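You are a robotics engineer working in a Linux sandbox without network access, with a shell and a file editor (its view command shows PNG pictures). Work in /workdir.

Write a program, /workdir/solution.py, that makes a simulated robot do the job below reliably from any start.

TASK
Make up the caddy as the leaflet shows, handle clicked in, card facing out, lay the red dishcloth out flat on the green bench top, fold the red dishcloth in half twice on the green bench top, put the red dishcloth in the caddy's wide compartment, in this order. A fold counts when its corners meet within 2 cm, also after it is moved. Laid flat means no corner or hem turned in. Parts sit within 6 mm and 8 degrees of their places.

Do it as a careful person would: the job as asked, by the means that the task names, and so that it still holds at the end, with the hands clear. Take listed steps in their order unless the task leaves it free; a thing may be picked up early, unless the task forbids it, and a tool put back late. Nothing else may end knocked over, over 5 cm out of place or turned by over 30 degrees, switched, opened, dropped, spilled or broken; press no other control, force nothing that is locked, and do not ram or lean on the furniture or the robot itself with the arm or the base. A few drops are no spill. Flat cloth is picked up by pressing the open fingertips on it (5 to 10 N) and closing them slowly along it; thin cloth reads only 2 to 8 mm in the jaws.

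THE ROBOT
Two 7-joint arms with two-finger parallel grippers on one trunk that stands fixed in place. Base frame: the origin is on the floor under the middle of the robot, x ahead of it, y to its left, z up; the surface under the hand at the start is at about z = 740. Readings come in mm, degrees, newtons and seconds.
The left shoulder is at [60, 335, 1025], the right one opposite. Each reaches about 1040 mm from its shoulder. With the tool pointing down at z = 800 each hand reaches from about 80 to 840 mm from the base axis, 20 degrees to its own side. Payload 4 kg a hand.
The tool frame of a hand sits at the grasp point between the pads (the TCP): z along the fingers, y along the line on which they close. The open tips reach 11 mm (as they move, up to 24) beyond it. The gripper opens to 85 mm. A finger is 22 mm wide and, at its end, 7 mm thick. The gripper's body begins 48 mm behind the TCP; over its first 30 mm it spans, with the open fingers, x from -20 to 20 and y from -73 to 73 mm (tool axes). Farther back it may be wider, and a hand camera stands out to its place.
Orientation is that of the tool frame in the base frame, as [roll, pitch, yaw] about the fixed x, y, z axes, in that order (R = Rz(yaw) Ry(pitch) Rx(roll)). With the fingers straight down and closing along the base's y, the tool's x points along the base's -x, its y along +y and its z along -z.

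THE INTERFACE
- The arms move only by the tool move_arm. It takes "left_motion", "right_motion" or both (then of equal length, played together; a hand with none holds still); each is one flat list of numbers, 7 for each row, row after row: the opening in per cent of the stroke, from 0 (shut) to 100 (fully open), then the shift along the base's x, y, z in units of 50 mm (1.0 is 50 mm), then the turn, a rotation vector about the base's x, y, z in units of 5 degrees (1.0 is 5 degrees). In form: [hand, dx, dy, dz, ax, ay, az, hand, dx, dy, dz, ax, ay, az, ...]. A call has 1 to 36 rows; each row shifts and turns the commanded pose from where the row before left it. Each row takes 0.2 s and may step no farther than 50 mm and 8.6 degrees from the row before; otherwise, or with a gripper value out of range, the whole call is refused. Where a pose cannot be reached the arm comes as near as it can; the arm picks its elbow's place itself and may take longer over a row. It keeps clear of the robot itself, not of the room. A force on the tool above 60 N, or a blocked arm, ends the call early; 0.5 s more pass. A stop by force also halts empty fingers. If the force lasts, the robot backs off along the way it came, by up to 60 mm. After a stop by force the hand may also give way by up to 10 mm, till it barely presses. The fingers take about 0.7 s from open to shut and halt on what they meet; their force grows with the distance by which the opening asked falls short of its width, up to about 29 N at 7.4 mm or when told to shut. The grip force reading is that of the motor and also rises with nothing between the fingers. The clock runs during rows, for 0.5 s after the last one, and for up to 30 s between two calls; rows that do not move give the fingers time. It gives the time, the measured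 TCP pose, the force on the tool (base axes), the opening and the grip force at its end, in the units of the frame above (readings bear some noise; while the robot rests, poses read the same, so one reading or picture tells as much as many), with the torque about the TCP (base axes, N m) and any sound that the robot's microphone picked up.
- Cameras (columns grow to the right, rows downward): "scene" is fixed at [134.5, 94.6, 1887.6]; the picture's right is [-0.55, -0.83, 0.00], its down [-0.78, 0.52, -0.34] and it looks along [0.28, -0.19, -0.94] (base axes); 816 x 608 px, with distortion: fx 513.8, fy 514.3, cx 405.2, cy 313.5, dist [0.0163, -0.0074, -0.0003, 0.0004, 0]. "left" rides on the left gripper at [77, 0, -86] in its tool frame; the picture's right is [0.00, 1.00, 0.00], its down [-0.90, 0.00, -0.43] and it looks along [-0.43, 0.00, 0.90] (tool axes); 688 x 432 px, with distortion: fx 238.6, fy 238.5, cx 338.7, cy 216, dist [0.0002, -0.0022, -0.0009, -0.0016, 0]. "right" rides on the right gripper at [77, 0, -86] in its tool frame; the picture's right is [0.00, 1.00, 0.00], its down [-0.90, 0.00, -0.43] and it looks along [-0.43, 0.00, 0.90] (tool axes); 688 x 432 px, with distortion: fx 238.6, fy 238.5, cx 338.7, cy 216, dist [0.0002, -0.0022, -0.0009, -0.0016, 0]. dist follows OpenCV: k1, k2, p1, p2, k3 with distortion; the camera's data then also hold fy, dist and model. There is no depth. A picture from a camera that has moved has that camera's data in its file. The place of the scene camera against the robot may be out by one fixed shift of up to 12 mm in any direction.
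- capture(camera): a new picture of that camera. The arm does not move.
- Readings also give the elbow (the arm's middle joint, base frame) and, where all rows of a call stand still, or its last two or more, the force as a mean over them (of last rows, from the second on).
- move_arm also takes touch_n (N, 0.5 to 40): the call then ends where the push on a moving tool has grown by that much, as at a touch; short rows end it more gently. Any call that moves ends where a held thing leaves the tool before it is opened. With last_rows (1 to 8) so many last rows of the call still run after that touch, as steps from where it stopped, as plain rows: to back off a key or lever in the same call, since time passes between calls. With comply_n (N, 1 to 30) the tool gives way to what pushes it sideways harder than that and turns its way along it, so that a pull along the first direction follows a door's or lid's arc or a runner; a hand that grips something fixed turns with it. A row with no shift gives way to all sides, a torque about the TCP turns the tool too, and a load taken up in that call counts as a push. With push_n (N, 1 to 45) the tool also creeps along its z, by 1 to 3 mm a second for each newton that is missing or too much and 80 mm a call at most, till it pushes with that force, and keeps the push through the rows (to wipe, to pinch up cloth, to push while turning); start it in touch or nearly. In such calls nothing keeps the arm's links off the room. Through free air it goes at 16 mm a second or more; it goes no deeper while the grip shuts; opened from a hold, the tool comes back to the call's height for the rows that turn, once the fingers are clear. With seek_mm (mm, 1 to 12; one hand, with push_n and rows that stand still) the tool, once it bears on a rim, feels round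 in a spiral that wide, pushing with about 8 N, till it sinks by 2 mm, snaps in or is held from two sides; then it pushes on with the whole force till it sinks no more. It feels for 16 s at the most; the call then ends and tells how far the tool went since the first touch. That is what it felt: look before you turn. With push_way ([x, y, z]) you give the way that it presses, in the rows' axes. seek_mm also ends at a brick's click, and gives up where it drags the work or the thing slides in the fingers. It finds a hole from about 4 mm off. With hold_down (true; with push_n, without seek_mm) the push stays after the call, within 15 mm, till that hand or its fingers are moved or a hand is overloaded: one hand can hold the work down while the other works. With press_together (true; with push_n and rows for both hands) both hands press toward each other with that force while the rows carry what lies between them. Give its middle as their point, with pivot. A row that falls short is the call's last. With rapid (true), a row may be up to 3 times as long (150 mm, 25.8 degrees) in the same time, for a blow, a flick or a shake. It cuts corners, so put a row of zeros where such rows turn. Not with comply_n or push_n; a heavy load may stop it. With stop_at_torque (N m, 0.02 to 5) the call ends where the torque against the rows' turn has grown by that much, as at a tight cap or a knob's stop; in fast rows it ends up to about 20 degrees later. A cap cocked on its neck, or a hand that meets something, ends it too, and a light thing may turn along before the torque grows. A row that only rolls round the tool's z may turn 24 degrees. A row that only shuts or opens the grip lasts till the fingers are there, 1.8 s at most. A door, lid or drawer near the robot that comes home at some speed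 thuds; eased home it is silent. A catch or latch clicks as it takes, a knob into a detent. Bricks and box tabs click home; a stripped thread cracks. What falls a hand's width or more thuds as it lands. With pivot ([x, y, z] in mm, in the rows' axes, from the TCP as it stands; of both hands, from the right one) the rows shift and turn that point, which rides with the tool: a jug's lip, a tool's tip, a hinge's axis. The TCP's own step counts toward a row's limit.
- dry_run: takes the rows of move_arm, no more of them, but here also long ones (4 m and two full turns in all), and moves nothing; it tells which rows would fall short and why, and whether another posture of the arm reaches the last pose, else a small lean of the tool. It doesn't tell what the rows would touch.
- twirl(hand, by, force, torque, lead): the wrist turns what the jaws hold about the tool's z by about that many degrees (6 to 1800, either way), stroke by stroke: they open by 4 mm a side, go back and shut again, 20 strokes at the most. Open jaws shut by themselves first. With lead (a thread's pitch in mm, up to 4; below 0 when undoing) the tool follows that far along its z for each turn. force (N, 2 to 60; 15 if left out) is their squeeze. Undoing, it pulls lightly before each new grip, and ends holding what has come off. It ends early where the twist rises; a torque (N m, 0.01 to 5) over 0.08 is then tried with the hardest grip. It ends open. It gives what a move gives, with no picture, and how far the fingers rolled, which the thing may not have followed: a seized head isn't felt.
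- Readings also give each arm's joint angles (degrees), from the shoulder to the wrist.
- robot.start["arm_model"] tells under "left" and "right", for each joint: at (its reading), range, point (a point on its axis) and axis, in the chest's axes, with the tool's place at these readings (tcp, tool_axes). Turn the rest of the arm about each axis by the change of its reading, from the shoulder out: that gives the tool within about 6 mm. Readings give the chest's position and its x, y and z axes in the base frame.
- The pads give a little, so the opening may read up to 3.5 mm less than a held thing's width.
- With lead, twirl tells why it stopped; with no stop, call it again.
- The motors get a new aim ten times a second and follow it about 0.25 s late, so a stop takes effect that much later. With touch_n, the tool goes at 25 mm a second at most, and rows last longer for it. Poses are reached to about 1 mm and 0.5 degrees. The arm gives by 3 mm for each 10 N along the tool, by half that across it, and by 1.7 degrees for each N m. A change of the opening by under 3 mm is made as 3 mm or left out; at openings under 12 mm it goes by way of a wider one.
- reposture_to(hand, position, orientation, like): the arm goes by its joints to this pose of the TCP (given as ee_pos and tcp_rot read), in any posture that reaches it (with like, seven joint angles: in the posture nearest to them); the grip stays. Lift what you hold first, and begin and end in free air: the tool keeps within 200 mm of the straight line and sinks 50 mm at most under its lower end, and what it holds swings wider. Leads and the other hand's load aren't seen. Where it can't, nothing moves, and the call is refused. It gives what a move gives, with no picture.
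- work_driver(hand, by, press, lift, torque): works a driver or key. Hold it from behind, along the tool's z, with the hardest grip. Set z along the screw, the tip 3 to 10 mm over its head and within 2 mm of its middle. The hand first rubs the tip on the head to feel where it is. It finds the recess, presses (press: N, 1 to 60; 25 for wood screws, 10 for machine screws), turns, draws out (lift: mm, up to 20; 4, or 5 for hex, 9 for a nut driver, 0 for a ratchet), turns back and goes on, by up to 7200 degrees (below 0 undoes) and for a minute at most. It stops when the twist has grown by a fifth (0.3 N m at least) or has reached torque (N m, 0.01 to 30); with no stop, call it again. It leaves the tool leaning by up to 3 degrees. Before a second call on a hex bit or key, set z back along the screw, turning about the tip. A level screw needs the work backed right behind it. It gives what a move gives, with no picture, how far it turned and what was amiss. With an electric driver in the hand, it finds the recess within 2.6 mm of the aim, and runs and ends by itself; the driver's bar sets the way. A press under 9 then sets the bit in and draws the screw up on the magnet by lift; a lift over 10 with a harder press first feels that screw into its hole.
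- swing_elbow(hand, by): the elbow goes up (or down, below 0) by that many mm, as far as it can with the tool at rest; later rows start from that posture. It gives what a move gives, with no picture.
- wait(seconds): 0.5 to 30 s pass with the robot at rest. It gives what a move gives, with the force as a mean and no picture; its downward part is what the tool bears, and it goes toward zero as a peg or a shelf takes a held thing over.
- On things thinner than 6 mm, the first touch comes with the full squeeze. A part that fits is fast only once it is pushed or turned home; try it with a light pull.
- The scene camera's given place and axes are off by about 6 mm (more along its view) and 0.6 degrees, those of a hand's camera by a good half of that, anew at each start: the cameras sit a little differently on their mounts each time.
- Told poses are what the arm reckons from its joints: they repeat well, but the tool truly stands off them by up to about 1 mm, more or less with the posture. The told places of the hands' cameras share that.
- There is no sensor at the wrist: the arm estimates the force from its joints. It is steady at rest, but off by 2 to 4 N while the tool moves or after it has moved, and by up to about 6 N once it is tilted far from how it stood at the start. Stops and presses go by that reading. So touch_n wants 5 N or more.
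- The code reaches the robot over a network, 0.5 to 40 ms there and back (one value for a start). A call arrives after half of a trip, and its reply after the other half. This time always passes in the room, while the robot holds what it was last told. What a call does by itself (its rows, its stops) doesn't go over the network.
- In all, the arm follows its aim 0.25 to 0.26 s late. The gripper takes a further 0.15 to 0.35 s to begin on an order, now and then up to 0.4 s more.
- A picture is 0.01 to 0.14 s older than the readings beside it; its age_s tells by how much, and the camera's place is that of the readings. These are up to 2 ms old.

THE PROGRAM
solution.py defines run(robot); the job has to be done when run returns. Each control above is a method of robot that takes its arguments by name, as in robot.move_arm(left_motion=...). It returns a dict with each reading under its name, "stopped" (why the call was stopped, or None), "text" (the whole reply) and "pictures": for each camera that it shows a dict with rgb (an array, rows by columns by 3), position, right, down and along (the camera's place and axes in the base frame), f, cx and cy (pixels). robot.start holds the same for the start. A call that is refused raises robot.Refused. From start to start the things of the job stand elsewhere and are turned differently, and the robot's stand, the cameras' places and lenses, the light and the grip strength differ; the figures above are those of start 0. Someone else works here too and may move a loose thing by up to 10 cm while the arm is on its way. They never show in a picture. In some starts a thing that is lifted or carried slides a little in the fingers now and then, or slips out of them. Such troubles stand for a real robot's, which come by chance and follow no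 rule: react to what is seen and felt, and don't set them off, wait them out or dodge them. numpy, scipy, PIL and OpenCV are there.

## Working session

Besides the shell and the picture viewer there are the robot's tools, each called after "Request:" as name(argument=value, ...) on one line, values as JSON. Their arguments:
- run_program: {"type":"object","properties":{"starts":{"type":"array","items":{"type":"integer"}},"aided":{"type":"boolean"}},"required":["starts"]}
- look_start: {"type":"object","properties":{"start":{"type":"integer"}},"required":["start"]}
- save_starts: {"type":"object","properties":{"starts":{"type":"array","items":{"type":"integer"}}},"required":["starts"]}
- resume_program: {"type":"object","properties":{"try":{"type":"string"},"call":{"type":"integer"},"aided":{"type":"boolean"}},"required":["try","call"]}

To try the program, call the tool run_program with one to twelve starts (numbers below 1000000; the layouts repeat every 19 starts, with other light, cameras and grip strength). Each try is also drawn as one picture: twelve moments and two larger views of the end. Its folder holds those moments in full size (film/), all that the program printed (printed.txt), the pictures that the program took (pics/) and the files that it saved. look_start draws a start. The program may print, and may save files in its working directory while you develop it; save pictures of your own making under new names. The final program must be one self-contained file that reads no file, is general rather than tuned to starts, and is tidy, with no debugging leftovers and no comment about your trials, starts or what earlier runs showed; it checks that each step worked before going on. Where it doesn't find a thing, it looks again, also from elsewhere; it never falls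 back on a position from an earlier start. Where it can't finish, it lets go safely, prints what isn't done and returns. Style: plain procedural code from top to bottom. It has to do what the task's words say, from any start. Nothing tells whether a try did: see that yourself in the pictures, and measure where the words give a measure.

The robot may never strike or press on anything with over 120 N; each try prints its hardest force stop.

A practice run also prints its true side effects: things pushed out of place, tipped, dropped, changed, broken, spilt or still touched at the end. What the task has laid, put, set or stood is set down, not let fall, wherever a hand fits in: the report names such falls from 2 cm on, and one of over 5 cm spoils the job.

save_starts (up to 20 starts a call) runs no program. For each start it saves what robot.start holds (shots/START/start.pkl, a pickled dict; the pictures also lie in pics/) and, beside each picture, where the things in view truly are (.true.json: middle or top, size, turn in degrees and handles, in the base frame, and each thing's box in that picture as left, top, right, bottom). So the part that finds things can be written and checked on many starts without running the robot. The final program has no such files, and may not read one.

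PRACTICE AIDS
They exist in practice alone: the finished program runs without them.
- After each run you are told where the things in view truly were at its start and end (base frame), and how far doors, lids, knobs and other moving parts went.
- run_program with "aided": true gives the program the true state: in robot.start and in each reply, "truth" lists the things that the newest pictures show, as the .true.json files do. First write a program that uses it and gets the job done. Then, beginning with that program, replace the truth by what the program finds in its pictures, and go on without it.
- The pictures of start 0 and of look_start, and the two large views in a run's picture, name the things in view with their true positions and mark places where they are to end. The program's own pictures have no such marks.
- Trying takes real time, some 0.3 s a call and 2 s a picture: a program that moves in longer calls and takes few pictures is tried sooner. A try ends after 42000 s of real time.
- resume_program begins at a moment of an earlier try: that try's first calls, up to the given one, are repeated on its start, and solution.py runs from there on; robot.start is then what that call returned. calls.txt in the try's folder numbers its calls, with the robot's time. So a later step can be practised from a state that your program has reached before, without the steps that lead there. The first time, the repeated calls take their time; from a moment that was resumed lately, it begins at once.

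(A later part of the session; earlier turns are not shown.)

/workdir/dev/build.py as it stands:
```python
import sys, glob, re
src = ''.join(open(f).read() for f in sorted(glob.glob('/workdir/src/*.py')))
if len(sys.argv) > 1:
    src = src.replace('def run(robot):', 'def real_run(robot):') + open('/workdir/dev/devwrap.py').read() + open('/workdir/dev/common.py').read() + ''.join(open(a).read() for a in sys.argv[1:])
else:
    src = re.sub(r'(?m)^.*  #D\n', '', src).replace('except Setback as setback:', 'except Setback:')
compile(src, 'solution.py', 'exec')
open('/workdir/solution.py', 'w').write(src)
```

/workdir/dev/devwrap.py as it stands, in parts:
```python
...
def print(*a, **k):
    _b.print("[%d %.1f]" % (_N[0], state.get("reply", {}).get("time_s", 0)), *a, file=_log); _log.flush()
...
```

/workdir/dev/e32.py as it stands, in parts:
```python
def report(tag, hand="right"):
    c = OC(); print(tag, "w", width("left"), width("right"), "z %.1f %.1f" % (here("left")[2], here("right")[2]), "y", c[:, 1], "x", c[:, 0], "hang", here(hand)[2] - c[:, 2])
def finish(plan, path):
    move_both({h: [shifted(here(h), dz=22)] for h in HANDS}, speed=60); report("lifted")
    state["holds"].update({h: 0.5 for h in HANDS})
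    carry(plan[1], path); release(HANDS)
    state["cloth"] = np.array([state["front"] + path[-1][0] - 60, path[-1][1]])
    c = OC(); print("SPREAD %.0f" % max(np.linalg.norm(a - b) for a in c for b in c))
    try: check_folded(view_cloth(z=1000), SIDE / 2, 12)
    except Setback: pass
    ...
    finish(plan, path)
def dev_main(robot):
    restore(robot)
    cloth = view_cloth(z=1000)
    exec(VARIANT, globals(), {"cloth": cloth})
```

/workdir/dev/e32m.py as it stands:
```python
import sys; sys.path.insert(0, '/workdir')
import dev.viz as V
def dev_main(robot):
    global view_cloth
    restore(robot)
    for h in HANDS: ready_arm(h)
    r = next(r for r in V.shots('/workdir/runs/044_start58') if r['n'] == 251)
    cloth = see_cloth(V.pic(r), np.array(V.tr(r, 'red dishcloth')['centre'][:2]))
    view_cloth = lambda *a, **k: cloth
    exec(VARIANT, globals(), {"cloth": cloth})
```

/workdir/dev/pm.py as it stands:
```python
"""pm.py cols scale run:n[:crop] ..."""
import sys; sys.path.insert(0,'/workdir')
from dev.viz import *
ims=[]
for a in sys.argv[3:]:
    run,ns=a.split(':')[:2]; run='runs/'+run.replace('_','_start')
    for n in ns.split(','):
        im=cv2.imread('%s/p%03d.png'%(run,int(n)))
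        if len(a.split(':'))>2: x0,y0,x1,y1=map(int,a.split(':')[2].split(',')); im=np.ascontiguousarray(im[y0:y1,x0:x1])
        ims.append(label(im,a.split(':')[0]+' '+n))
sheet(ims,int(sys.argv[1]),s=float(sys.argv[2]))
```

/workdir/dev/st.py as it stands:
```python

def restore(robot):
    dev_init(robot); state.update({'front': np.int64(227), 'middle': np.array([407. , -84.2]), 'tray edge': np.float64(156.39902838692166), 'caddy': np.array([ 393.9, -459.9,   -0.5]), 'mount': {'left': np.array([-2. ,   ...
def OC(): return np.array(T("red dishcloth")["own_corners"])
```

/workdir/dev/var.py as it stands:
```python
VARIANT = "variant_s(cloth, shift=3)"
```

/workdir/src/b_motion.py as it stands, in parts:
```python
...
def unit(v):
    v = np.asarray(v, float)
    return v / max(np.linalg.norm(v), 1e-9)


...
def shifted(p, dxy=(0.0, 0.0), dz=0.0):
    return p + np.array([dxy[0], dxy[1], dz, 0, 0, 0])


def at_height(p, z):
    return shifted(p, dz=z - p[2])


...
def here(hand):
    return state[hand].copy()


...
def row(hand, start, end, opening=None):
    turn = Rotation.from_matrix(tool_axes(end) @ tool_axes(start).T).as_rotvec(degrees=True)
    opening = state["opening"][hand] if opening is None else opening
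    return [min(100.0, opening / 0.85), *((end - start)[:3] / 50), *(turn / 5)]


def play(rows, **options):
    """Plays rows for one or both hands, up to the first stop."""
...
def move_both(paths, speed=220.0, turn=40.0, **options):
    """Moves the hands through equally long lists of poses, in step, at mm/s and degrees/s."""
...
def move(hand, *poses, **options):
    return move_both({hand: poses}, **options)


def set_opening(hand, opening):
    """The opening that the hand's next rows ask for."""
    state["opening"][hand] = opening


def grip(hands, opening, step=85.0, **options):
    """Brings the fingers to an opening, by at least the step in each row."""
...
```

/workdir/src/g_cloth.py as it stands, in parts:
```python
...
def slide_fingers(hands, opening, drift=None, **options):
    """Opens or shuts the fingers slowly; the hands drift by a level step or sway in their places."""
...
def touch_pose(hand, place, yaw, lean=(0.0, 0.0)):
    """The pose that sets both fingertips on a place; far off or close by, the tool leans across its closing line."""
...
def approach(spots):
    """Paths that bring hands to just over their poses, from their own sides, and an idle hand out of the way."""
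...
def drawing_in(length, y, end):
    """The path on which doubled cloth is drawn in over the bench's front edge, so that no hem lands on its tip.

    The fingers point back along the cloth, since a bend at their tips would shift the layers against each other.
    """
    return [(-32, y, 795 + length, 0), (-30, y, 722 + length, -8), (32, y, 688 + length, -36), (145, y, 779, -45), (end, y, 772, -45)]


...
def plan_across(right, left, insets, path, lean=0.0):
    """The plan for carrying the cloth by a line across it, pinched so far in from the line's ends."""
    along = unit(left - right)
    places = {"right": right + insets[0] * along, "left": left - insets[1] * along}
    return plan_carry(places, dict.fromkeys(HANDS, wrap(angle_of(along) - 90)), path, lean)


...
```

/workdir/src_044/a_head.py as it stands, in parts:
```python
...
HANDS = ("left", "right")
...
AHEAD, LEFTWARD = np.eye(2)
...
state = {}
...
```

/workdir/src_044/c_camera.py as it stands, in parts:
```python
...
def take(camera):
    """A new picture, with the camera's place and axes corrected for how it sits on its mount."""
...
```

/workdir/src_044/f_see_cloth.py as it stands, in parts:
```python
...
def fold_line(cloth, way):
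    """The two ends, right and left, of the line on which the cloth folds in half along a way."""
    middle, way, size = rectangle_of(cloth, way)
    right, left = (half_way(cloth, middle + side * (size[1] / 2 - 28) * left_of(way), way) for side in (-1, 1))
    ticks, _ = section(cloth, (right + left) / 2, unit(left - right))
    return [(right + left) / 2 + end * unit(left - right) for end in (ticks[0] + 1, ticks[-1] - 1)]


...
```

```bash
cd /workdir; cat runs/047_start58/log.txt | cut -c1-200; ls runs/047_start58/*.png; python dev/pm.py 3 0.9 047_58:$(ls runs/047_start58/p[0-9]*.png | sed 's/.*p0*\([0-9]*\).png/\1/' | tail -3 | paste -sd,)
```

```text
[2 460.9]    see: area 0.53 whole ['0:4/f2', '0:144/f2', '2:142/f7', '2:0/f6'] open 0.52
[3 460.9] before w 85.1 31.5 z 999.6 1000.3 y [ 137. -158. -164.  131.] x [336. 336. 337. 335.] hang [253.3 257.3 259.3 257.3]
[7 474.5] far closed w 4.4 71.6 z 767.5 788.3 y [ 131. -151. -158.  126.] x [366. 363. 365. 363.] hang [40.3 45.3 47.3 45.3]
[10 479.9] closed w 4.4 2.9 z 767.5 772.5 y [ 110. -140. -152.  123.] x [341. 350. 359. 360.] hang [26.5 29.5 31.5 27.5]
[12 480.8] lifted w 4.4 2.5 z 784.9 792.2 y [ 108. -136. -149.  121.] x [338. 350. 360. 358.] hang [46.2 49.2 51.2 46.2]
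[14 486.2] hangs [(array([195.2,  80.8, 897.6, 269.9,  -0. , -11.4]), 4.4), (array([193.9, -31.3, 896.4, 269.9,   0.1,  11. ]), 2.5)]
[14 486.2]       cloth 177,-41,9 211,-26,4 229,-10,1 186,11,-10 d [37, 24, 49, 56, 61, 46] open 0.1
[15 489.7] laid [(array([440.3,  80.9, 771. , 269.7, -45.1, -10.8]), 4.0), (array([439.7, -30.4, 771.9, 270.2, -45.1,  10.9]), 2.5)]
[15 489.7]       cloth 299,-42,3 295,-30,1 271,-3,1 277,2,18 d [12, 36, 18, 51, 48, 40] open 0.27
[17 494.1] SPREAD 52
[20 501.9]    see: area 0.30 whole ['3:198/f5', '0:142/f7'] open 0.29
[20 501.9] juts [0, np.float64(0.1666666666666643)]
[20 501.9] FOLDED [178.8 165. ] 1.20 jut 0.2
[20 501.9]       cloth 300,-42,3 295,-30,1 271,-3,1 278,2,19 d [13, 36, 19, 51, 48, 40] open 0.29
[20 501.9] juts [0, np.float64(0.1666666666666643)]
runs/047_start58/film.png
runs/047_start58/p002.png
runs/047_start58/p008.png
runs/047_start58/p011.png
runs/047_start58/p020.png
```

View /workdir/pics/a.png

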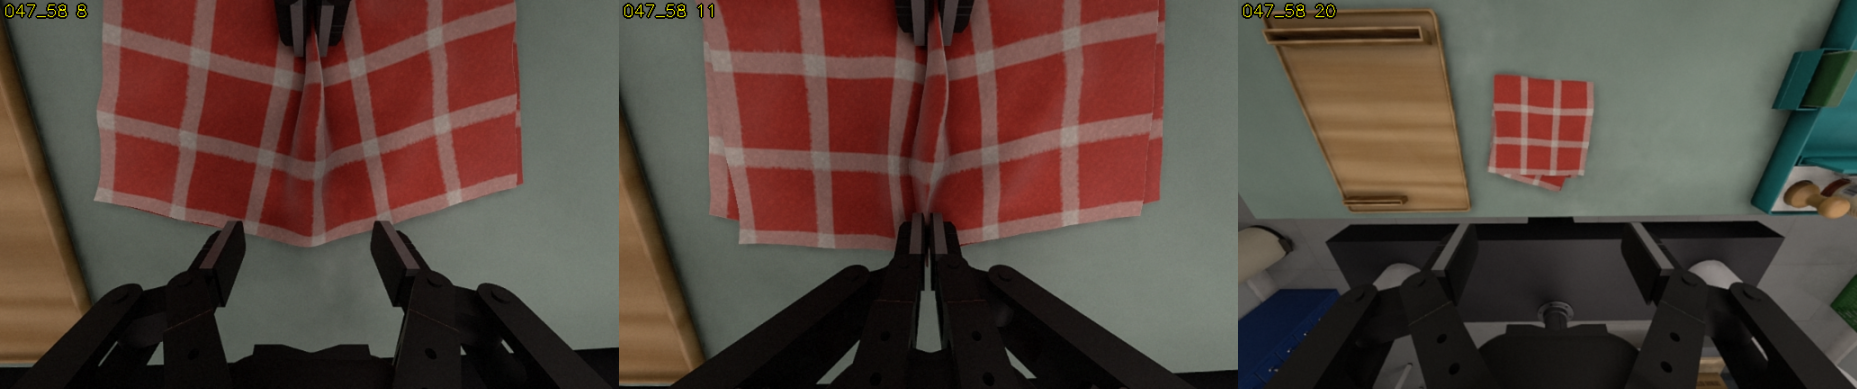

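```bash
cd /workdir; python - <<'E'
s=open('dev/e32.py').read()
s=s.replace("def dev_main(robot):",'''def drawn():
    c = OC(); return c[0, 1] - c[1, 1]
def variant_p(cloth, inset=76, shift=0, second=56, short=4, wide=72):
    path = drawing_in(102, 25, max(180, 440 - state["front"]))
    right, left = fold_line(cloth, -LEFTWARD)
    right, left = right + shift * LEFTWARD, left + shift * LEFTWARD
    plan = plan_across(right, left, (22, 18), path); spots = plan[0]
    far, near = sorted(HANDS, key=lambda h: -spots[h][0])
    along = unit(left - right)
    p = touch_pose(far, left - inset * along, spots[far][3])
    set_opening(far, wide); report("before"); full = drawn()
    move_both(approach({far: p}))
    move(far, shifted(p, dz=4 - (wide - 42) / 4.5), speed=25, touch_n=10)
    play({far: [row(far, here(far), here(far))] * 3}, push_n=6)
    slide_fingers([far], 0, None, push_n=6); report("pre-pinch"); take(far)
    move(far, shifted(here(far), dz=6), speed=25)
    grip(far, 20)
    move(far, shifted(here(far), dz=60), speed=100); take(far); report("let go")
    gap = 54 - (full - drawn()); print("gap", gap)
    for h in HANDS: set_opening(h, second)
    paths = approach(spots); paths[far] = [here(far), shifted(here(far), 40 * along, 30), paths[far][2], paths[far][3]]
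    move_both(paths)
    move_both({h: [shifted(p, dz=4 - (second - 42) / 4.5)] for h, p in spots.items()}, speed=25, touch_n=10); report("astride")
    play({h: [row(h, here(h), here(h))] * 3 for h in spots}, push_n=6)
    slide_fingers(list(spots), second - max(gap - short, 4), None, push_n=6); take(near); report("pressed")
    move_both({h: [at_height(here(h), 772)] for h in HANDS}, speed=25)
    slide_fingers(list(spots), 0)
    take(near); report("closed")
    finish(plan, path)
def dev_main(robot):''')
open('dev/e32.py','w').write(s)
E
echo 'VARIANT = "variant_p(cloth, shift=3)"' > dev/var.py; python dev/build.py dev/st.py dev/e32.py dev/var.py dev/e32m.py; python dev/mock.py 1 14 | grep -i -A8 traceback | cut -c1-200;  python dev/build.py dev/st.py dev/e32.py dev/var.py
cat > dev/lr.sh <<'E'
#!/bin/bash
# newest run: log and its last pictures
r=$(ls -d runs/* | tail -1); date; echo $r; grep -v juts $r/log.txt | cut -c1-190
python dev/pm.py 3 0.8 $(basename $r | sed 's/start//'):$(ls $r/p[0-9]*.png | sed 's/.*p0*\([0-9]*\).png/\1/' | tail -${1:-6} | paste -sd,)
E
chmod +x dev/lr.sh
```

```text
(no output)
```

Request:
resume_program(try="044_start58", call=251, aided=true)

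```text
start 58: the program ran to its end; ended at 510 s after 29 calls; force stops 0; side effects: none; picture: runs/048_start58/film.png
truly, at the start (base frame, mm): teal caddy middle [415.0, -329.0, 760.0], turned -100.0 degrees; white caddy insert middle [430.0, 270.0, 771.0], turned 0.0 degrees; dish gel bottle middle [329.0, 342.0, 810.0], turned -90.0 degrees; scouring powder tub middle [330.0, 270.0, 796.0], turned -90.0 degrees; pot brush middle [330.0, 198.0, 790.0], turned -90.0 degrees; combo price card middle [262.0, 320.0, 773.0], turned -90.0 degrees; green scouring pad middle [262.0, 208.0, 771.0], turned -90.0 degrees; teal caddy handle middle [495.0, 271.0, 811.0], turned 0.0 degrees; red dishcloth middle [467.0, 36.0, 757.0], its own corners [[432.0, 108.0, 742.0], [371.0, -2.0, 750.0], [437.0, -30.0, 765.0], [591.0, 84.0, 741.0]], 32% lying open; green bench top top [620.0, -35.0, 740.0], turned 90.0 degrees; caddy's wide compartment top [395.0, -377.0, 744.0], turned -100.0 degrees; caddy parts tray middle [380.0, 270.0, 755.0], turned -90.0 degrees; caddy leaflet middle [739.0, -46.0, 873.0], turned -105.0 degrees
truly, at the end (base frame, mm): teal caddy middle [392.0, -448.0, 760.0], turned 0.0 degrees; white caddy insert middle [284.0, -460.0, 769.0], turned 0.0 degrees; dish gel bottle middle [277.0, -525.0, 808.0], turned 0.0 degrees; scouring powder tub middle [277.0, -461.0, 794.0], turned 0.0 degrees; pot brush middle [277.0, -395.0, 788.0], turned -1.0 degrees; combo price card middle [443.0, -569.0, 779.0], turned 0.0 degrees; green scouring pad middle [443.0, -340.0, 777.0], turned -1.0 degrees; teal caddy handle middle [334.0, -459.0, 809.0], turned 0.0 degrees; red dishcloth middle [386.0, 18.0, 744.0], its own corners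 [[324.0, -60.0, 749.0], [337.0, -64.0, 741.0], [319.0, -55.0, 741.0], [321.0, -53.0, 748.0]], 26% lying open; green bench top top [620.0, -35.0, 740.0], turned 90.0 degrees; caddy's wide compartment top [442.0, -460.0, 744.0], turned 0.0 degrees; caddy parts tray middle [379.0, 270.0, 755.0], turned -90.0 degrees; caddy leaflet middle [740.0, -46.0, 873.0], turned -105.0 degrees
```

```bash
cd /workdir; dev/lr.sh
```

```text
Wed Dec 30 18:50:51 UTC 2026
runs/048_start58
[2 460.9]    see: area 0.53 whole ['0:4/f2', '0:145/f2', '2:142/f5', '2:2/f6'] open 0.52
[3 460.9] before w 85.1 31.5 z 999.8 1000.3 y [ 137. -158. -164.  131.] x [336. 336. 337. 335.] hang [253.3 257.3 259.3 257.3]
[7 471.9] pre-pinch w 4.0 31.5 z 766.2 1000.2 y [ 101. -121. -129.   96.] x [329. 325. 324. 327.] hang [252.2 257.2 259.2 257.2]
[12 475.0] let go w 19.6 31.5 z 829.0 1000.2 y [ 108. -123. -131.  103.] x [327. 322. 322. 326.] hang [252.2 257.2 259.2 257.2]
[12 475.0] gap -10.0
[14 481.4] astride w 55.7 56.8 z 765.0 764.6 y [ 108. -123. -131.  103.] x [327. 322. 322. 326.] hang [16.6 21.6 23.6 21.6]
[17 483.9] pressed w 50.4 50.0 z 764.1 764.8 y [ 107. -118. -127.  101.] x [328. 321. 319. 327.] hang [16.8 21.8 23.8 21.8]
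[20 489.3] closed w 4.0 4.4 z 768.9 770.1 y [  91.  -84. -108.   87.] x [323. 311. 314. 323.] hang [23.1 23.1 29.1 27.1]
[21 490.3] lifted w 4.0 4.4 z 791.4 791.2 y [  85.  -83. -104.   82.] x [322. 310. 315. 323.] hang [44.2 49.2 50.2 48.2]
[23 495.5] hangs [(array([195.6,  80.2, 897.6, 270. ,  -0.3, -11.2]), 3.6), (array([194.9, -30.4, 897.1, 269.8,   0.6,  10.8]), 4.4)]
[23 495.5]       cloth 173,-61,31 198,-66,44 187,-56,24 175,-54,31 d [28, 24, 14, 7, 16, 29] open 0.07
[24 499.0] laid [(array([440.1,  80.3, 771.3, 270.2, -45. , -11.2]), 3.6), (array([440. , -30. , 771.3, 269.8, -45.4,  11.3]), 4.4)]
[24 499.0]       cloth 321,-60,9 335,-64,1 317,-55,1 319,-53,8 d [16, 20, 7, 7, 10, 20] open 0.25
[26 502.6] SPREAD 21
[29 510.2]    see: area 0.28 whole ['1:201/f4', '3:139/f7', '1:134/f2', '0:2/f6'] open 0.26
[29 510.2] FOLDED [157.4 155.6] 1.11 jut 8.0
[29 510.2]       cloth 324,-60,9 337,-64,1 319,-55,1 321,-53,8 d [15, 20, 7, 7, 10, 20] open 0.26
```

View /workdir/pics/a.png

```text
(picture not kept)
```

```bash
cd /workdir; python - <<'E'
s=open('dev/e32.py').read()
s=s.replace("def dev_main(robot):",'''def variant_q(cloth, inset=72, shift=0, second=32, wide=66, high=7):
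    path = drawing_in(105, 25, max(180, 440 - state["front"]))
    right, left = fold_line(cloth, -LEFTWARD)
    right, left = right + shift * LEFTWARD, left + shift * LEFTWARD
    plan = plan_across(right, left, (22, 18), path); spots = plan[0]
    far, near = sorted(HANDS, key=lambda h: -spots[h][0])
    along = unit(left - right)
    p = touch_pose(far, left - inset * along, spots[far][3])
    set_opening(far, wide); report("before"); full = drawn()
    move_both(approach({far: p}))
    move(far, shifted(p, dz=4 - (wide - 42) / 4.5), speed=25, touch_n=10)
    play({far: [row(far, here(far), here(far))] * 3}, push_n=6)
    slide_fingers([far], 0, None, push_n=6); report("pre-pinch"); take(far)
    z = here(far)[2]
    move(far, shifted(here(far), dz=7), speed=25)
    grip(far, 20)
    move(far, shifted(here(far), dz=60), speed=100); take(far); report("let go")
    for h in HANDS: set_opening(h, second)
    paths = approach(spots); paths[far] = [here(far), shifted(here(far), 40 * along, 30), paths[far][2], paths[far][3]]
    move_both(paths)
    move_both({h: [at_height(p, z + high)] for h, p in spots.items()}, speed=50); take(near); report("astride")
    slide_fingers(list(spots), 0)
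    take(near); report("closed")
    finish(plan, path)
def dev_main(robot):''')
open('dev/e32.py','w').write(s)
E
echo 'VARIANT = "variant_q(cloth, shift=3)"' > dev/var.py; python dev/build.py dev/st.py dev/e32.py dev/var.py dev/e32m.py; python dev/mock.py 1 14 | grep -i -A8 traceback | cut -c1-200;  python dev/build.py dev/st.py dev/e32.py dev/var.py
```

```text
(no output)
```

Request:
resume_program(try="044_start58", call=251, aided=true)

```text
start 58: the program ran to its end; ended at 488 s after 19 calls; force stops 0; side effects: dishcloth is still touched; picture: runs/049_start58/film.png
truly, at the start (base frame, mm): teal caddy middle [415.0, -329.0, 760.0], turned -100.0 degrees; white caddy insert middle [430.0, 270.0, 771.0], turned 0.0 degrees; dish gel bottle middle [329.0, 342.0, 810.0], turned -90.0 degrees; scouring powder tub middle [330.0, 270.0, 796.0], turned -90.0 degrees; pot brush middle [330.0, 198.0, 790.0], turned -90.0 degrees; combo price card middle [262.0, 320.0, 773.0], turned -90.0 degrees; green scouring pad middle [262.0, 208.0, 771.0], turned -90.0 degrees; teal caddy handle middle [495.0, 271.0, 811.0], turned 0.0 degrees; red dishcloth middle [467.0, 36.0, 757.0], its own corners [[432.0, 108.0, 742.0], [371.0, -2.0, 750.0], [437.0, -30.0, 765.0], [591.0, 84.0, 741.0]], 32% lying open; green bench top top [620.0, -35.0, 740.0], turned 90.0 degrees; caddy's wide compartment top [395.0, -377.0, 744.0], turned -100.0 degrees; caddy parts tray middle [380.0, 270.0, 755.0], turned -90.0 degrees; caddy leaflet middle [739.0, -46.0, 873.0], turned -105.0 degrees
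truly, at the end (base frame, mm): teal caddy middle [392.0, -448.0, 760.0], turned 0.0 degrees; white caddy insert middle [284.0, -460.0, 769.0], turned 0.0 degrees; dish gel bottle middle [277.0, -525.0, 808.0], turned 0.0 degrees; green scouring pad middle [443.0, -340.0, 777.0], turned -1.0 degrees; red dishcloth middle [415.0, -39.0, 812.0], its own corners [[395.0, -104.0, 756.0], [418.0, -95.0, 762.0], [405.0, -98.0, 752.0], [398.0, -104.0, 758.0]], 12% lying open; green bench top top [620.0, -35.0, 740.0], turned 90.0 degrees; caddy's wide compartment top [442.0, -460.0, 744.0], turned 0.0 degrees; caddy parts tray middle [379.0, 270.0, 755.0], turned -90.0 degrees; caddy leaflet middle [740.0, -46.0, 873.0], turned -105.0 degrees
EXC ^^^^^^^^^^^^^^^^^^^^^^^^^^^^^^^^^^^^^^^^^^^^^^^^^^^^^^^^^^^^^^^^^^^^^^^
  File "solution.py", line 190, in move_both
    check_holds()
    ~~~~~~~~~~~^^
  File "solution.py", line 207, in check_holds
    raise Slipped(f"the {hand} hand lost its hold")
<run_path>.Slipped: the left hand lost its hold
```

```bash
cd /workdir; dev/lr.sh
```

```text
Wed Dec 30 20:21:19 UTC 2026
runs/049_start58
[2 460.9]    see: area 0.53 whole ['0:4/f2', '0:145/f2', '2:142/f5', '2:2/f6'] open 0.52
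[3 460.9] before w 85.1 31.5 z 999.8 1000.3 y [ 137. -158. -164.  131.] x [336. 336. 337. 335.] hang [253.3 257.3 259.3 257.3]
[7 471.2] pre-pinch w 3.6 31.5 z 766.2 1000.1 y [ 106. -134. -140.  100.] x [333. 345. 346. 331.] hang [253.1 257.1 259.1 257.1]
[12 474.3] let go w 19.6 31.5 z 830.3 1000.1 y [ 109. -137. -144.  103.] x [333. 348. 350. 331.] hang [253.1 257.1 259.1 257.1]
[15 480.5] astride w 32.5 31.5 z 773.4 772.8 y [ 109. -139. -146.  103.] x [333. 347. 348. 331.] hang [25.8 29.8 31.8 29.8]
[17 484.0] closed w 0.0 4.4 z 773.6 772.9 y [ 110. -118. -125.  104.] x [342. 321. 321. 339.] hang [24.9 29.9 31.9 29.9]
[18 484.9] lifted w 0.0 4.4 z 795.9 794.4 y [ 109. -112. -118.  103.] x [339. 318. 318. 338.] hang [47.4 51.4 53.4 51.4]
[19 488.2] Traceback (most recent call last):
  File "solution.py", line 1596, in run
    try: dev_main(_Proxy(robot))
         ~~~~~~~~^^^^^^^^^^^^^^^
  File "solution.py", line 1727, in dev_main
    exec(VARIANT, globals(), {"cloth": cloth})
    ~~~~^^^^^^^^^^^^^^^^^^^^^^^^^^^^^^^^^^^^^^
  File "<string>", line 1, in <module>
  File "solution.py", line 1723, in variant_q
    finish(plan, path)
    ~~~~~~^^^^^^^^^^^^
  File "solution.py", line 1623, in finish
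    carry(plan[1], path); release(HANDS)
    ~~~~~^^^^^^^^^^^^^^^
  File "solution.py", line 1306, in carry
    move_both(as_paths(lifting({hand: here(hand) for hand in HANDS}, yaws, top)), speed=180)
    ~~~~~~~~~^^^^^^^^^^^^^^^^^^^^^^^^^^^^^^^^^^^^^^^^^^^^^^^^^^^^^^^^^^^^^^^^^^^^^^^^^^^^^^^
  File "solution.py", line 190, in move_both
    check_holds()
    ~~~~~~~~~~~^^
  File "solution.py", line 207, in check_holds
    raise Slipped(f"the {hand} hand lost its hold")
<run_path>.Slipped: the left hand lost its hold
```

View /workdir/pics/a.png

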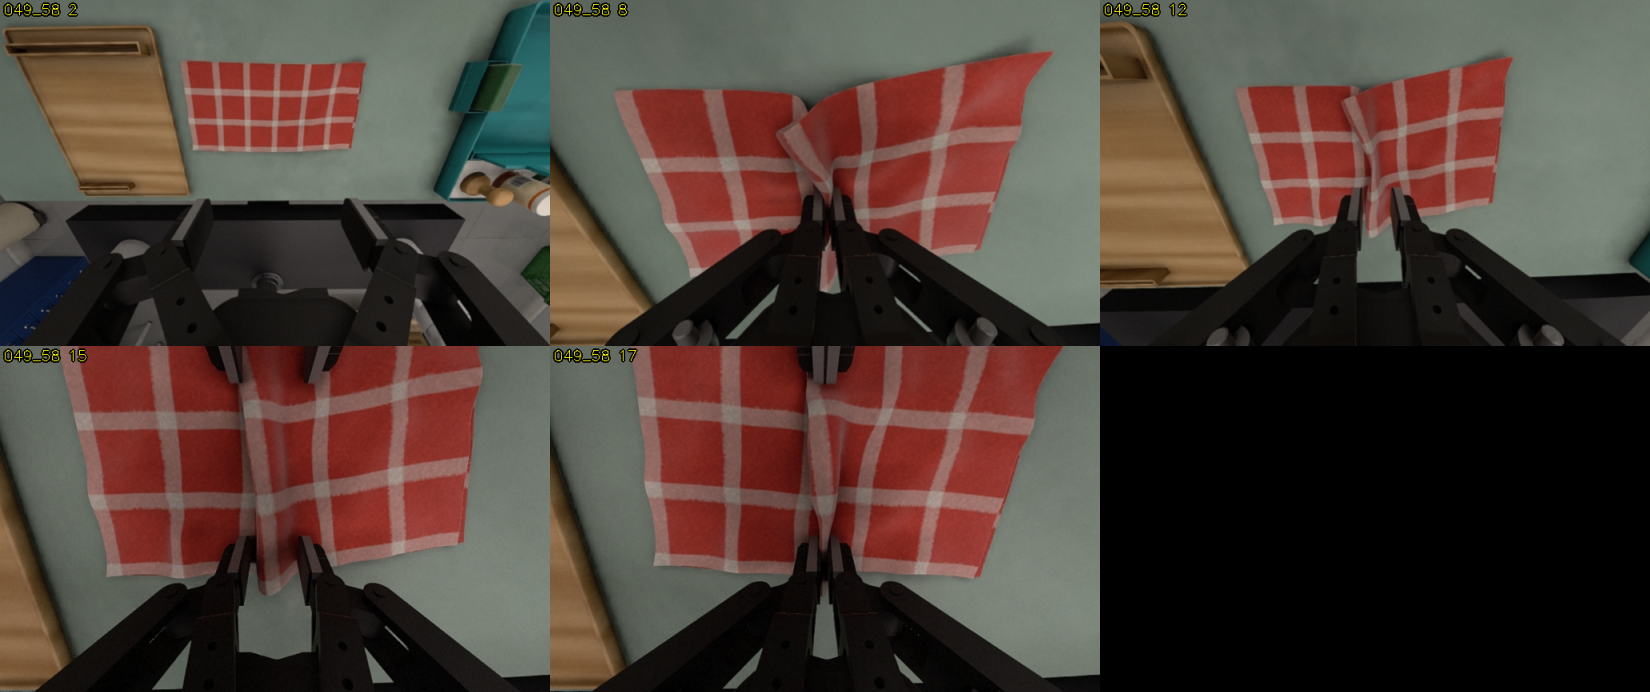

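```bash
cd /workdir; python - <<'E'
s=open('dev/e32.py').read()
s=s.replace("def dev_main(robot):",'''def variant_r(cloth, inset=76, shift=0, second=40, wide=66, high=7, narrow=22):
    path = drawing_in(105, 25, max(180, 440 - state["front"]))
    right, left = fold_line(cloth, -LEFTWARD)
    right, left = right + shift * LEFTWARD, left + shift * LEFTWARD
    plan = plan_across(right, left, (22, 18), path); spots = plan[0]
    far, near = sorted(HANDS, key=lambda h: -spots[h][0])
    along = unit(left - right)
    p = touch_pose(far, left - inset * along, spots[far][3])
    set_opening(far, wide); report("before"); full = drawn()
    move_both(approach({far: p}))
    move(far, shifted(p, dz=4 - (wide - 42) / 4.5), speed=25, touch_n=10)
    play({far: [row(far, here(far), here(far))] * 3}, push_n=6)
    slide_fingers([far], narrow, None, push_n=6); report("pre-pinch"); take(far)
    z = here(far)[2]
    move(far, shifted(here(far), dz=60), speed=100); take(far); report("let go")
    for h in HANDS: set_opening(h, second)
    paths = approach(spots); paths[far] = [here(far), shifted(here(far), 40 * along, 30), paths[far][2], paths[far][3]]
    move_both(paths)
    move_both({h: [at_height(p, z + high)] for h, p in spots.items()}, speed=50); take(near); report("astride")
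    slide_fingers(list(spots), 0)
    take(near); report("closed")
    finish(plan, path)
def dev_main(robot):''')
open('dev/e32.py','w').write(s)
E
echo 'VARIANT = "variant_r(cloth, shift=3)"' > dev/var.py; python dev/build.py dev/st.py dev/e32.py dev/var.py dev/e32m.py; python dev/mock.py 1 14 | grep -i -A8 traceback | cut -c1-200;  python dev/build.py dev/st.py dev/e32.py dev/var.py
```

```text
(no output)
```

Request:
resume_program(try="044_start58", call=251, aided=true)

```text
start 58: the program ran to its end; ended at 503 s after 26 calls; force stops 0; side effects: none; picture: runs/050_start58/film.png
truly, at the start (base frame, mm): teal caddy middle [415.0, -329.0, 760.0], turned -100.0 degrees; white caddy insert middle [430.0, 270.0, 771.0], turned 0.0 degrees; dish gel bottle middle [329.0, 342.0, 810.0], turned -90.0 degrees; scouring powder tub middle [330.0, 270.0, 796.0], turned -90.0 degrees; pot brush middle [330.0, 198.0, 790.0], turned -90.0 degrees; combo price card middle [262.0, 320.0, 773.0], turned -90.0 degrees; green scouring pad middle [262.0, 208.0, 771.0], turned -90.0 degrees; teal caddy handle middle [495.0, 271.0, 811.0], turned 0.0 degrees; red dishcloth middle [467.0, 36.0, 757.0], its own corners [[432.0, 108.0, 742.0], [371.0, -2.0, 750.0], [437.0, -30.0, 765.0], [591.0, 84.0, 741.0]], 32% lying open; green bench top top [620.0, -35.0, 740.0], turned 90.0 degrees; caddy's wide compartment top [395.0, -377.0, 744.0], turned -100.0 degrees; caddy parts tray middle [380.0, 270.0, 755.0], turned -90.0 degrees; caddy leaflet middle [739.0, -46.0, 873.0], turned -105.0 degrees
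truly, at the end (base frame, mm): teal caddy middle [392.0, -448.0, 760.0], turned 0.0 degrees; white caddy insert middle [284.0, -460.0, 769.0], turned 0.0 degrees; dish gel bottle middle [277.0, -525.0, 808.0], turned 0.0 degrees; scouring powder tub middle [277.0, -461.0, 794.0], turned 0.0 degrees; pot brush middle [277.0, -395.0, 788.0], turned -1.0 degrees; combo price card middle [443.0, -569.0, 779.0], turned 0.0 degrees; green scouring pad middle [443.0, -340.0, 777.0], turned -1.0 degrees; teal caddy handle middle [334.0, -459.0, 809.0], turned 0.0 degrees; red dishcloth middle [375.0, 21.0, 744.0], its own corners [[305.0, -52.0, 750.0], [310.0, -49.0, 741.0], [304.0, -46.0, 741.0], [304.0, -47.0, 748.0]], 26% lying open; green bench top top [620.0, -35.0, 740.0], turned 90.0 degrees; caddy's wide compartment top [442.0, -460.0, 744.0], turned 0.0 degrees; caddy parts tray middle [379.0, 270.0, 755.0], turned -90.0 degrees; caddy leaflet middle [740.0, -46.0, 873.0], turned -105.0 degrees
```

```bash
cd /workdir; dev/lr.sh
```

```text
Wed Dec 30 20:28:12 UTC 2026
runs/050_start58
[2 460.9]    see: area 0.53 whole ['0:2/f3', '0:145/f1', '2:142/f5', '2:0/f6'] open 0.52
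[3 460.9] before w 85.1 31.5 z 1000.0 1000.2 y [ 137. -158. -164.  131.] x [336. 336. 337. 335.] hang [253.2 257.2 259.2 257.2]
[7 470.4] pre-pinch w 19.9 31.5 z 766.1 999.3 y [ 110. -139. -146.  104.] x [333. 337. 337. 331.] hang [251.3 256.3 258.3 256.3]
[9 470.4] STOP stopped in row 3 (left hand): the held thing left the tool; the commanded pose is now the measured one
[12 473.3] let go w 22.0 31.5 z 826.4 999.3 y [ 113. -140. -146.  108.] x [331. 336. 337. 330.] hang [251.3 256.3 258.3 256.3]
[15 478.8] astride w 40.1 39.5 z 773.3 772.5 y [ 113. -140. -146.  108.] x [331. 336. 337. 330.] hang [24.5 29.5 31.5 29.5]
[17 482.1] closed w 4.8 4.4 z 773.5 773.7 y [ 111. -121. -127.  105.] x [335. 332. 332. 334.] hang [25.7 30.7 32.7 30.7]
[18 483.1] lifted w 4.8 4.4 z 795.8 796.1 y [ 105. -114. -120.  100.] x [335. 332. 332. 333.] hang [48.1 53.1 55.1 53.1]
[20 488.2] hangs [(array([194.6,  81.8, 900.2, 269.7,  -0.9, -11.2]), 4.4), (array([194.8, -32.2, 899.1, 270. ,  -0.1,  11. ]), 4.4)]
[20 488.2]       cloth 187,-53,14 205,-48,18 201,-44,8 186,-46,11 d [19, 11, 15, 7, 17, 20] open 0.06
[21 491.7] laid [(array([440.2,  80.4, 772. , 270.1, -45.1, -10.9]), 4.0), (array([440. , -30.9, 772.1, 270.1, -44.7,  11.1]), 4.4)]
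[21 491.7]       cloth 304,-53,10 310,-49,1 304,-47,1 303,-48,8 d [11, 6, 7, 5, 10, 9] open 0.25
[23 495.3] SPREAD 11
[26 502.9]    see: area 0.28 whole ['1:202/f3', '2:144/f6', '1:143/f2', '0:4/f4'] open 0.26
[26 502.9] FOLDED [154.8 156. ] 1.11 jut 4.7
[26 502.9]       cloth 305,-52,10 310,-49,1 304,-46,1 304,-47,8 d [10, 6, 7, 5, 10, 9] open 0.26
```

View /workdir/pics/a.png

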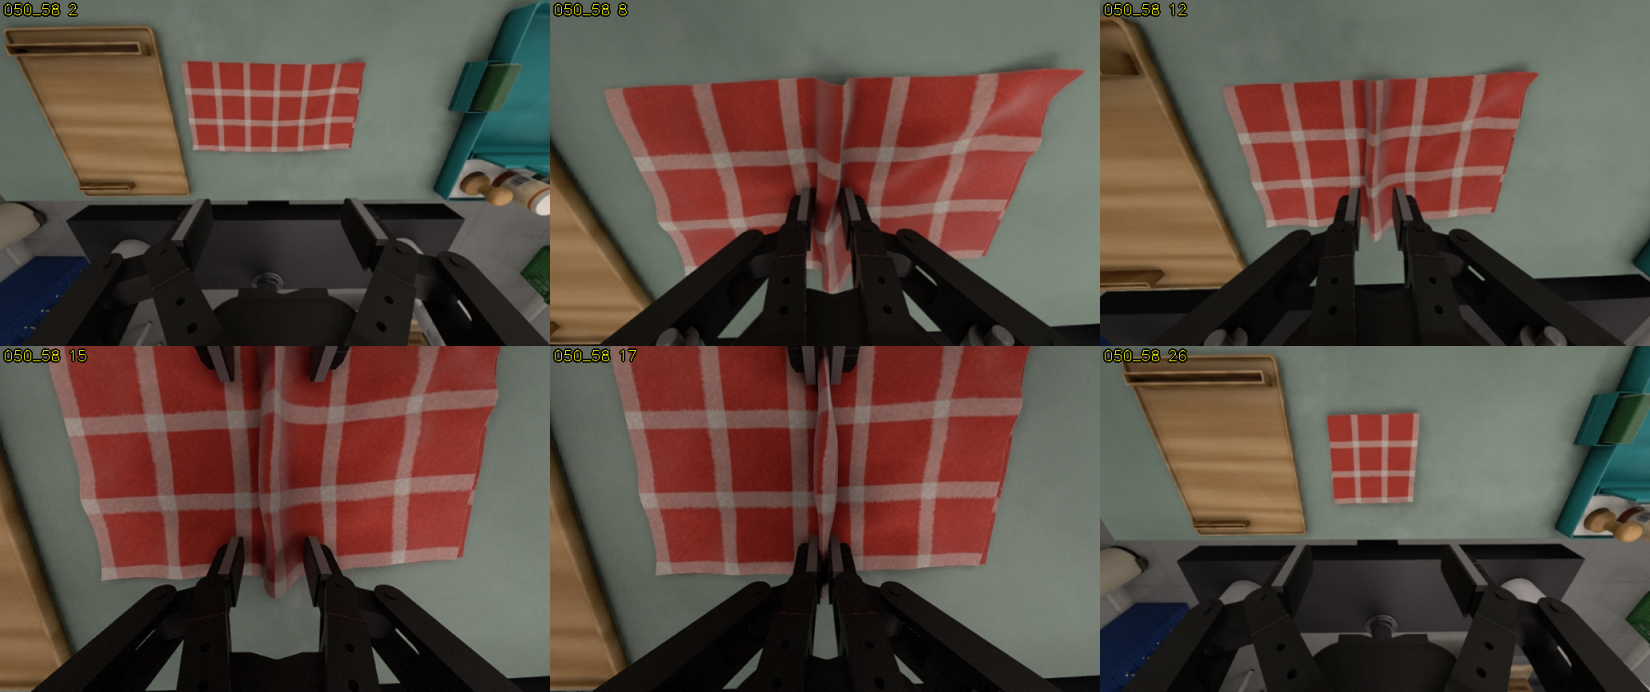

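```bash
cd /workdir; cat dev/ed.py; cat dev/e28.py; cat dev/e29.py; grep -n "hangs\|laid\|FOLDED\|pinch\|lifted\|cloth \|SETBACK" runs/044_start58/log.txt | tail -22 | cut -c1-220
```

```text
def sub(f, a, b):
    s=open(f).read(); assert s.count(a)==1, (f,a,s.count(a)); open(f,'w').write(s.replace(a,b))
def cut(f, a, b, new):
    s=open(f).read(); i=s.index(a); j=s.index(b,i) if b else len(s); open(f,'w').write(s[:i]+new+s[j:])
A,B,C,D,E,F,G=['/workdir/src/'+n+'.py' for n in 'a_head b_motion c_camera d_see_parts e_assembly f_see_cloth g_cloth'.split()]
def dev_main(robot):
    restore(robot)
    fold_and_stow_cloth(); print("DONE"); TC()
ROUNDS = 5
def dev_main(robot):
    global fold_and_stow_cloth
    inner = fold_and_stow_cloth
    def fold_and_stow_cloth():
        print("STATE", {k: state[k] for k in ("front", "middle", "tray edge", "caddy", "mount", "tray", "right end")})
        print("PARTS", {n: TRUE(n) for n in PARTS})
        inner()
    real_run(robot)
    print("PARTS", {n: TRUE(n) for n in PARTS})
395:[653 1330.0]       cloth 334,130,6 332,134,1 334,-163,1 337,-159,8 d [6, 297, 8, 289, 293, 293] open 0.53
397:[659 1343.9] pinch [('left', array([466.8, -14.1, 767.2, 180. , -11.6,  -0.4]), 4.0), ('right', array([351.4, -11.9, 768.4, 180. ,  12.2,  -0.3]), 4.8)]
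398:[659 1343.9]       cloth 329,87,7 334,104,1 337,-132,1 339,-128,8 d [18, 236, 8, 215, 219, 232] open 0.4
399:[660 1345.6]    lifted [3.6, 4.8]
400:[663 1351.0] hangs [(array([194.8,  82. , 896.6, 270.2,   0.3, -11.1]), 3.6), (array([194.5, -32.4, 897.3, 269.8,   0.1,  10.9]), 4.8)]
401:[663 1351.0]       cloth 162,-50,21 170,-49,13 176,-48,12 188,-46,18 d [11, 6, 13, 26, 16, 18] open 0.08
402:[664 1354.5] laid [(array([440.5,  80.8, 771.5, 270.1, -45.4, -10.9]), 3.6), (array([439.6, -30.8, 771.7, 270.1, -45. ,  11. ]), 4.8)]
403:[664 1354.5]       cloth 309,-51,9 305,-51,5 309,-53,5 311,-50,1 d [5, 4, 5, 8, 4, 7] open 0.25
406:[669 1366.1] FOLDED [153.9 154. ] 1.08 jut 4.5
407:[669 1366.1]       cloth 312,-52,9 308,-52,5 312,-54,5 314,-52,1 d [5, 4, 4, 8, 4, 7] open 0.27
414:[686 1405.0] FOLDED [153. 155.] 1.08 jut 4.7
415:[686 1405.0]       cloth 312,-52,9 308,-52,5 312,-54,5 314,-52,1 d [5, 4, 4, 8, 4, 7] open 0.27
417:[692 1417.6] pinch [('left', array([404.3,  75. , 766.8, 269.8,  -4.4,  -5.2]), 12.7), ('right', array([404.7, -35.3, 768.1,  89.8,  -5. ,   5.2]), 14.4)]
418:[692 1417.6]       cloth 310,-53,9 306,-54,5 311,-56,5 314,-53,3 d [5, 5, 4, 7, 5, 8] open 0.2
419:[693 1418.5]    lifted [12.3, 13.7]
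420:[695 1422.7] hangs [(array([205.5,  41.4, 924.7, 270.5,  -0.3,  -5. ]), 12.3), (array([204.9, -69.7, 924.7,  89.9,   0.1,   4.8]), 13.7)]
421:[695 1422.7]       cloth 196,-87,67 203,-80,58 205,-82,54 221,-66,47 d [13, 4, 23, 38, 16, 25] open 0.07
422:[696 1427.4] laid [(array([ 371.1, -201.5,  777. ,  270. ,    0.1,   -5.1]), 12.3), (array([ 372.1, -310.9,  777.7,   90.2,   -0.2,    5. ]), 14.1)]
423:[696 1427.4]       cloth 279,-336,12 271,-332,8 270,-331,7 258,-313,7 d [9, 1, 21, 31, 11, 23] open 0.21
426:[701 1438.5] FOLDED [154. 161.] 1.07 jut 12.6
427:[701 1438.5]       cloth 277,-334,14 269,-331,9 269,-330,7 258,-312,7 d [9, 2, 21, 29, 11, 22] open 0.25
429:[701 1438.5] Done: the caddy is made up and the folded dishcloth lies in its wide compartment.
```

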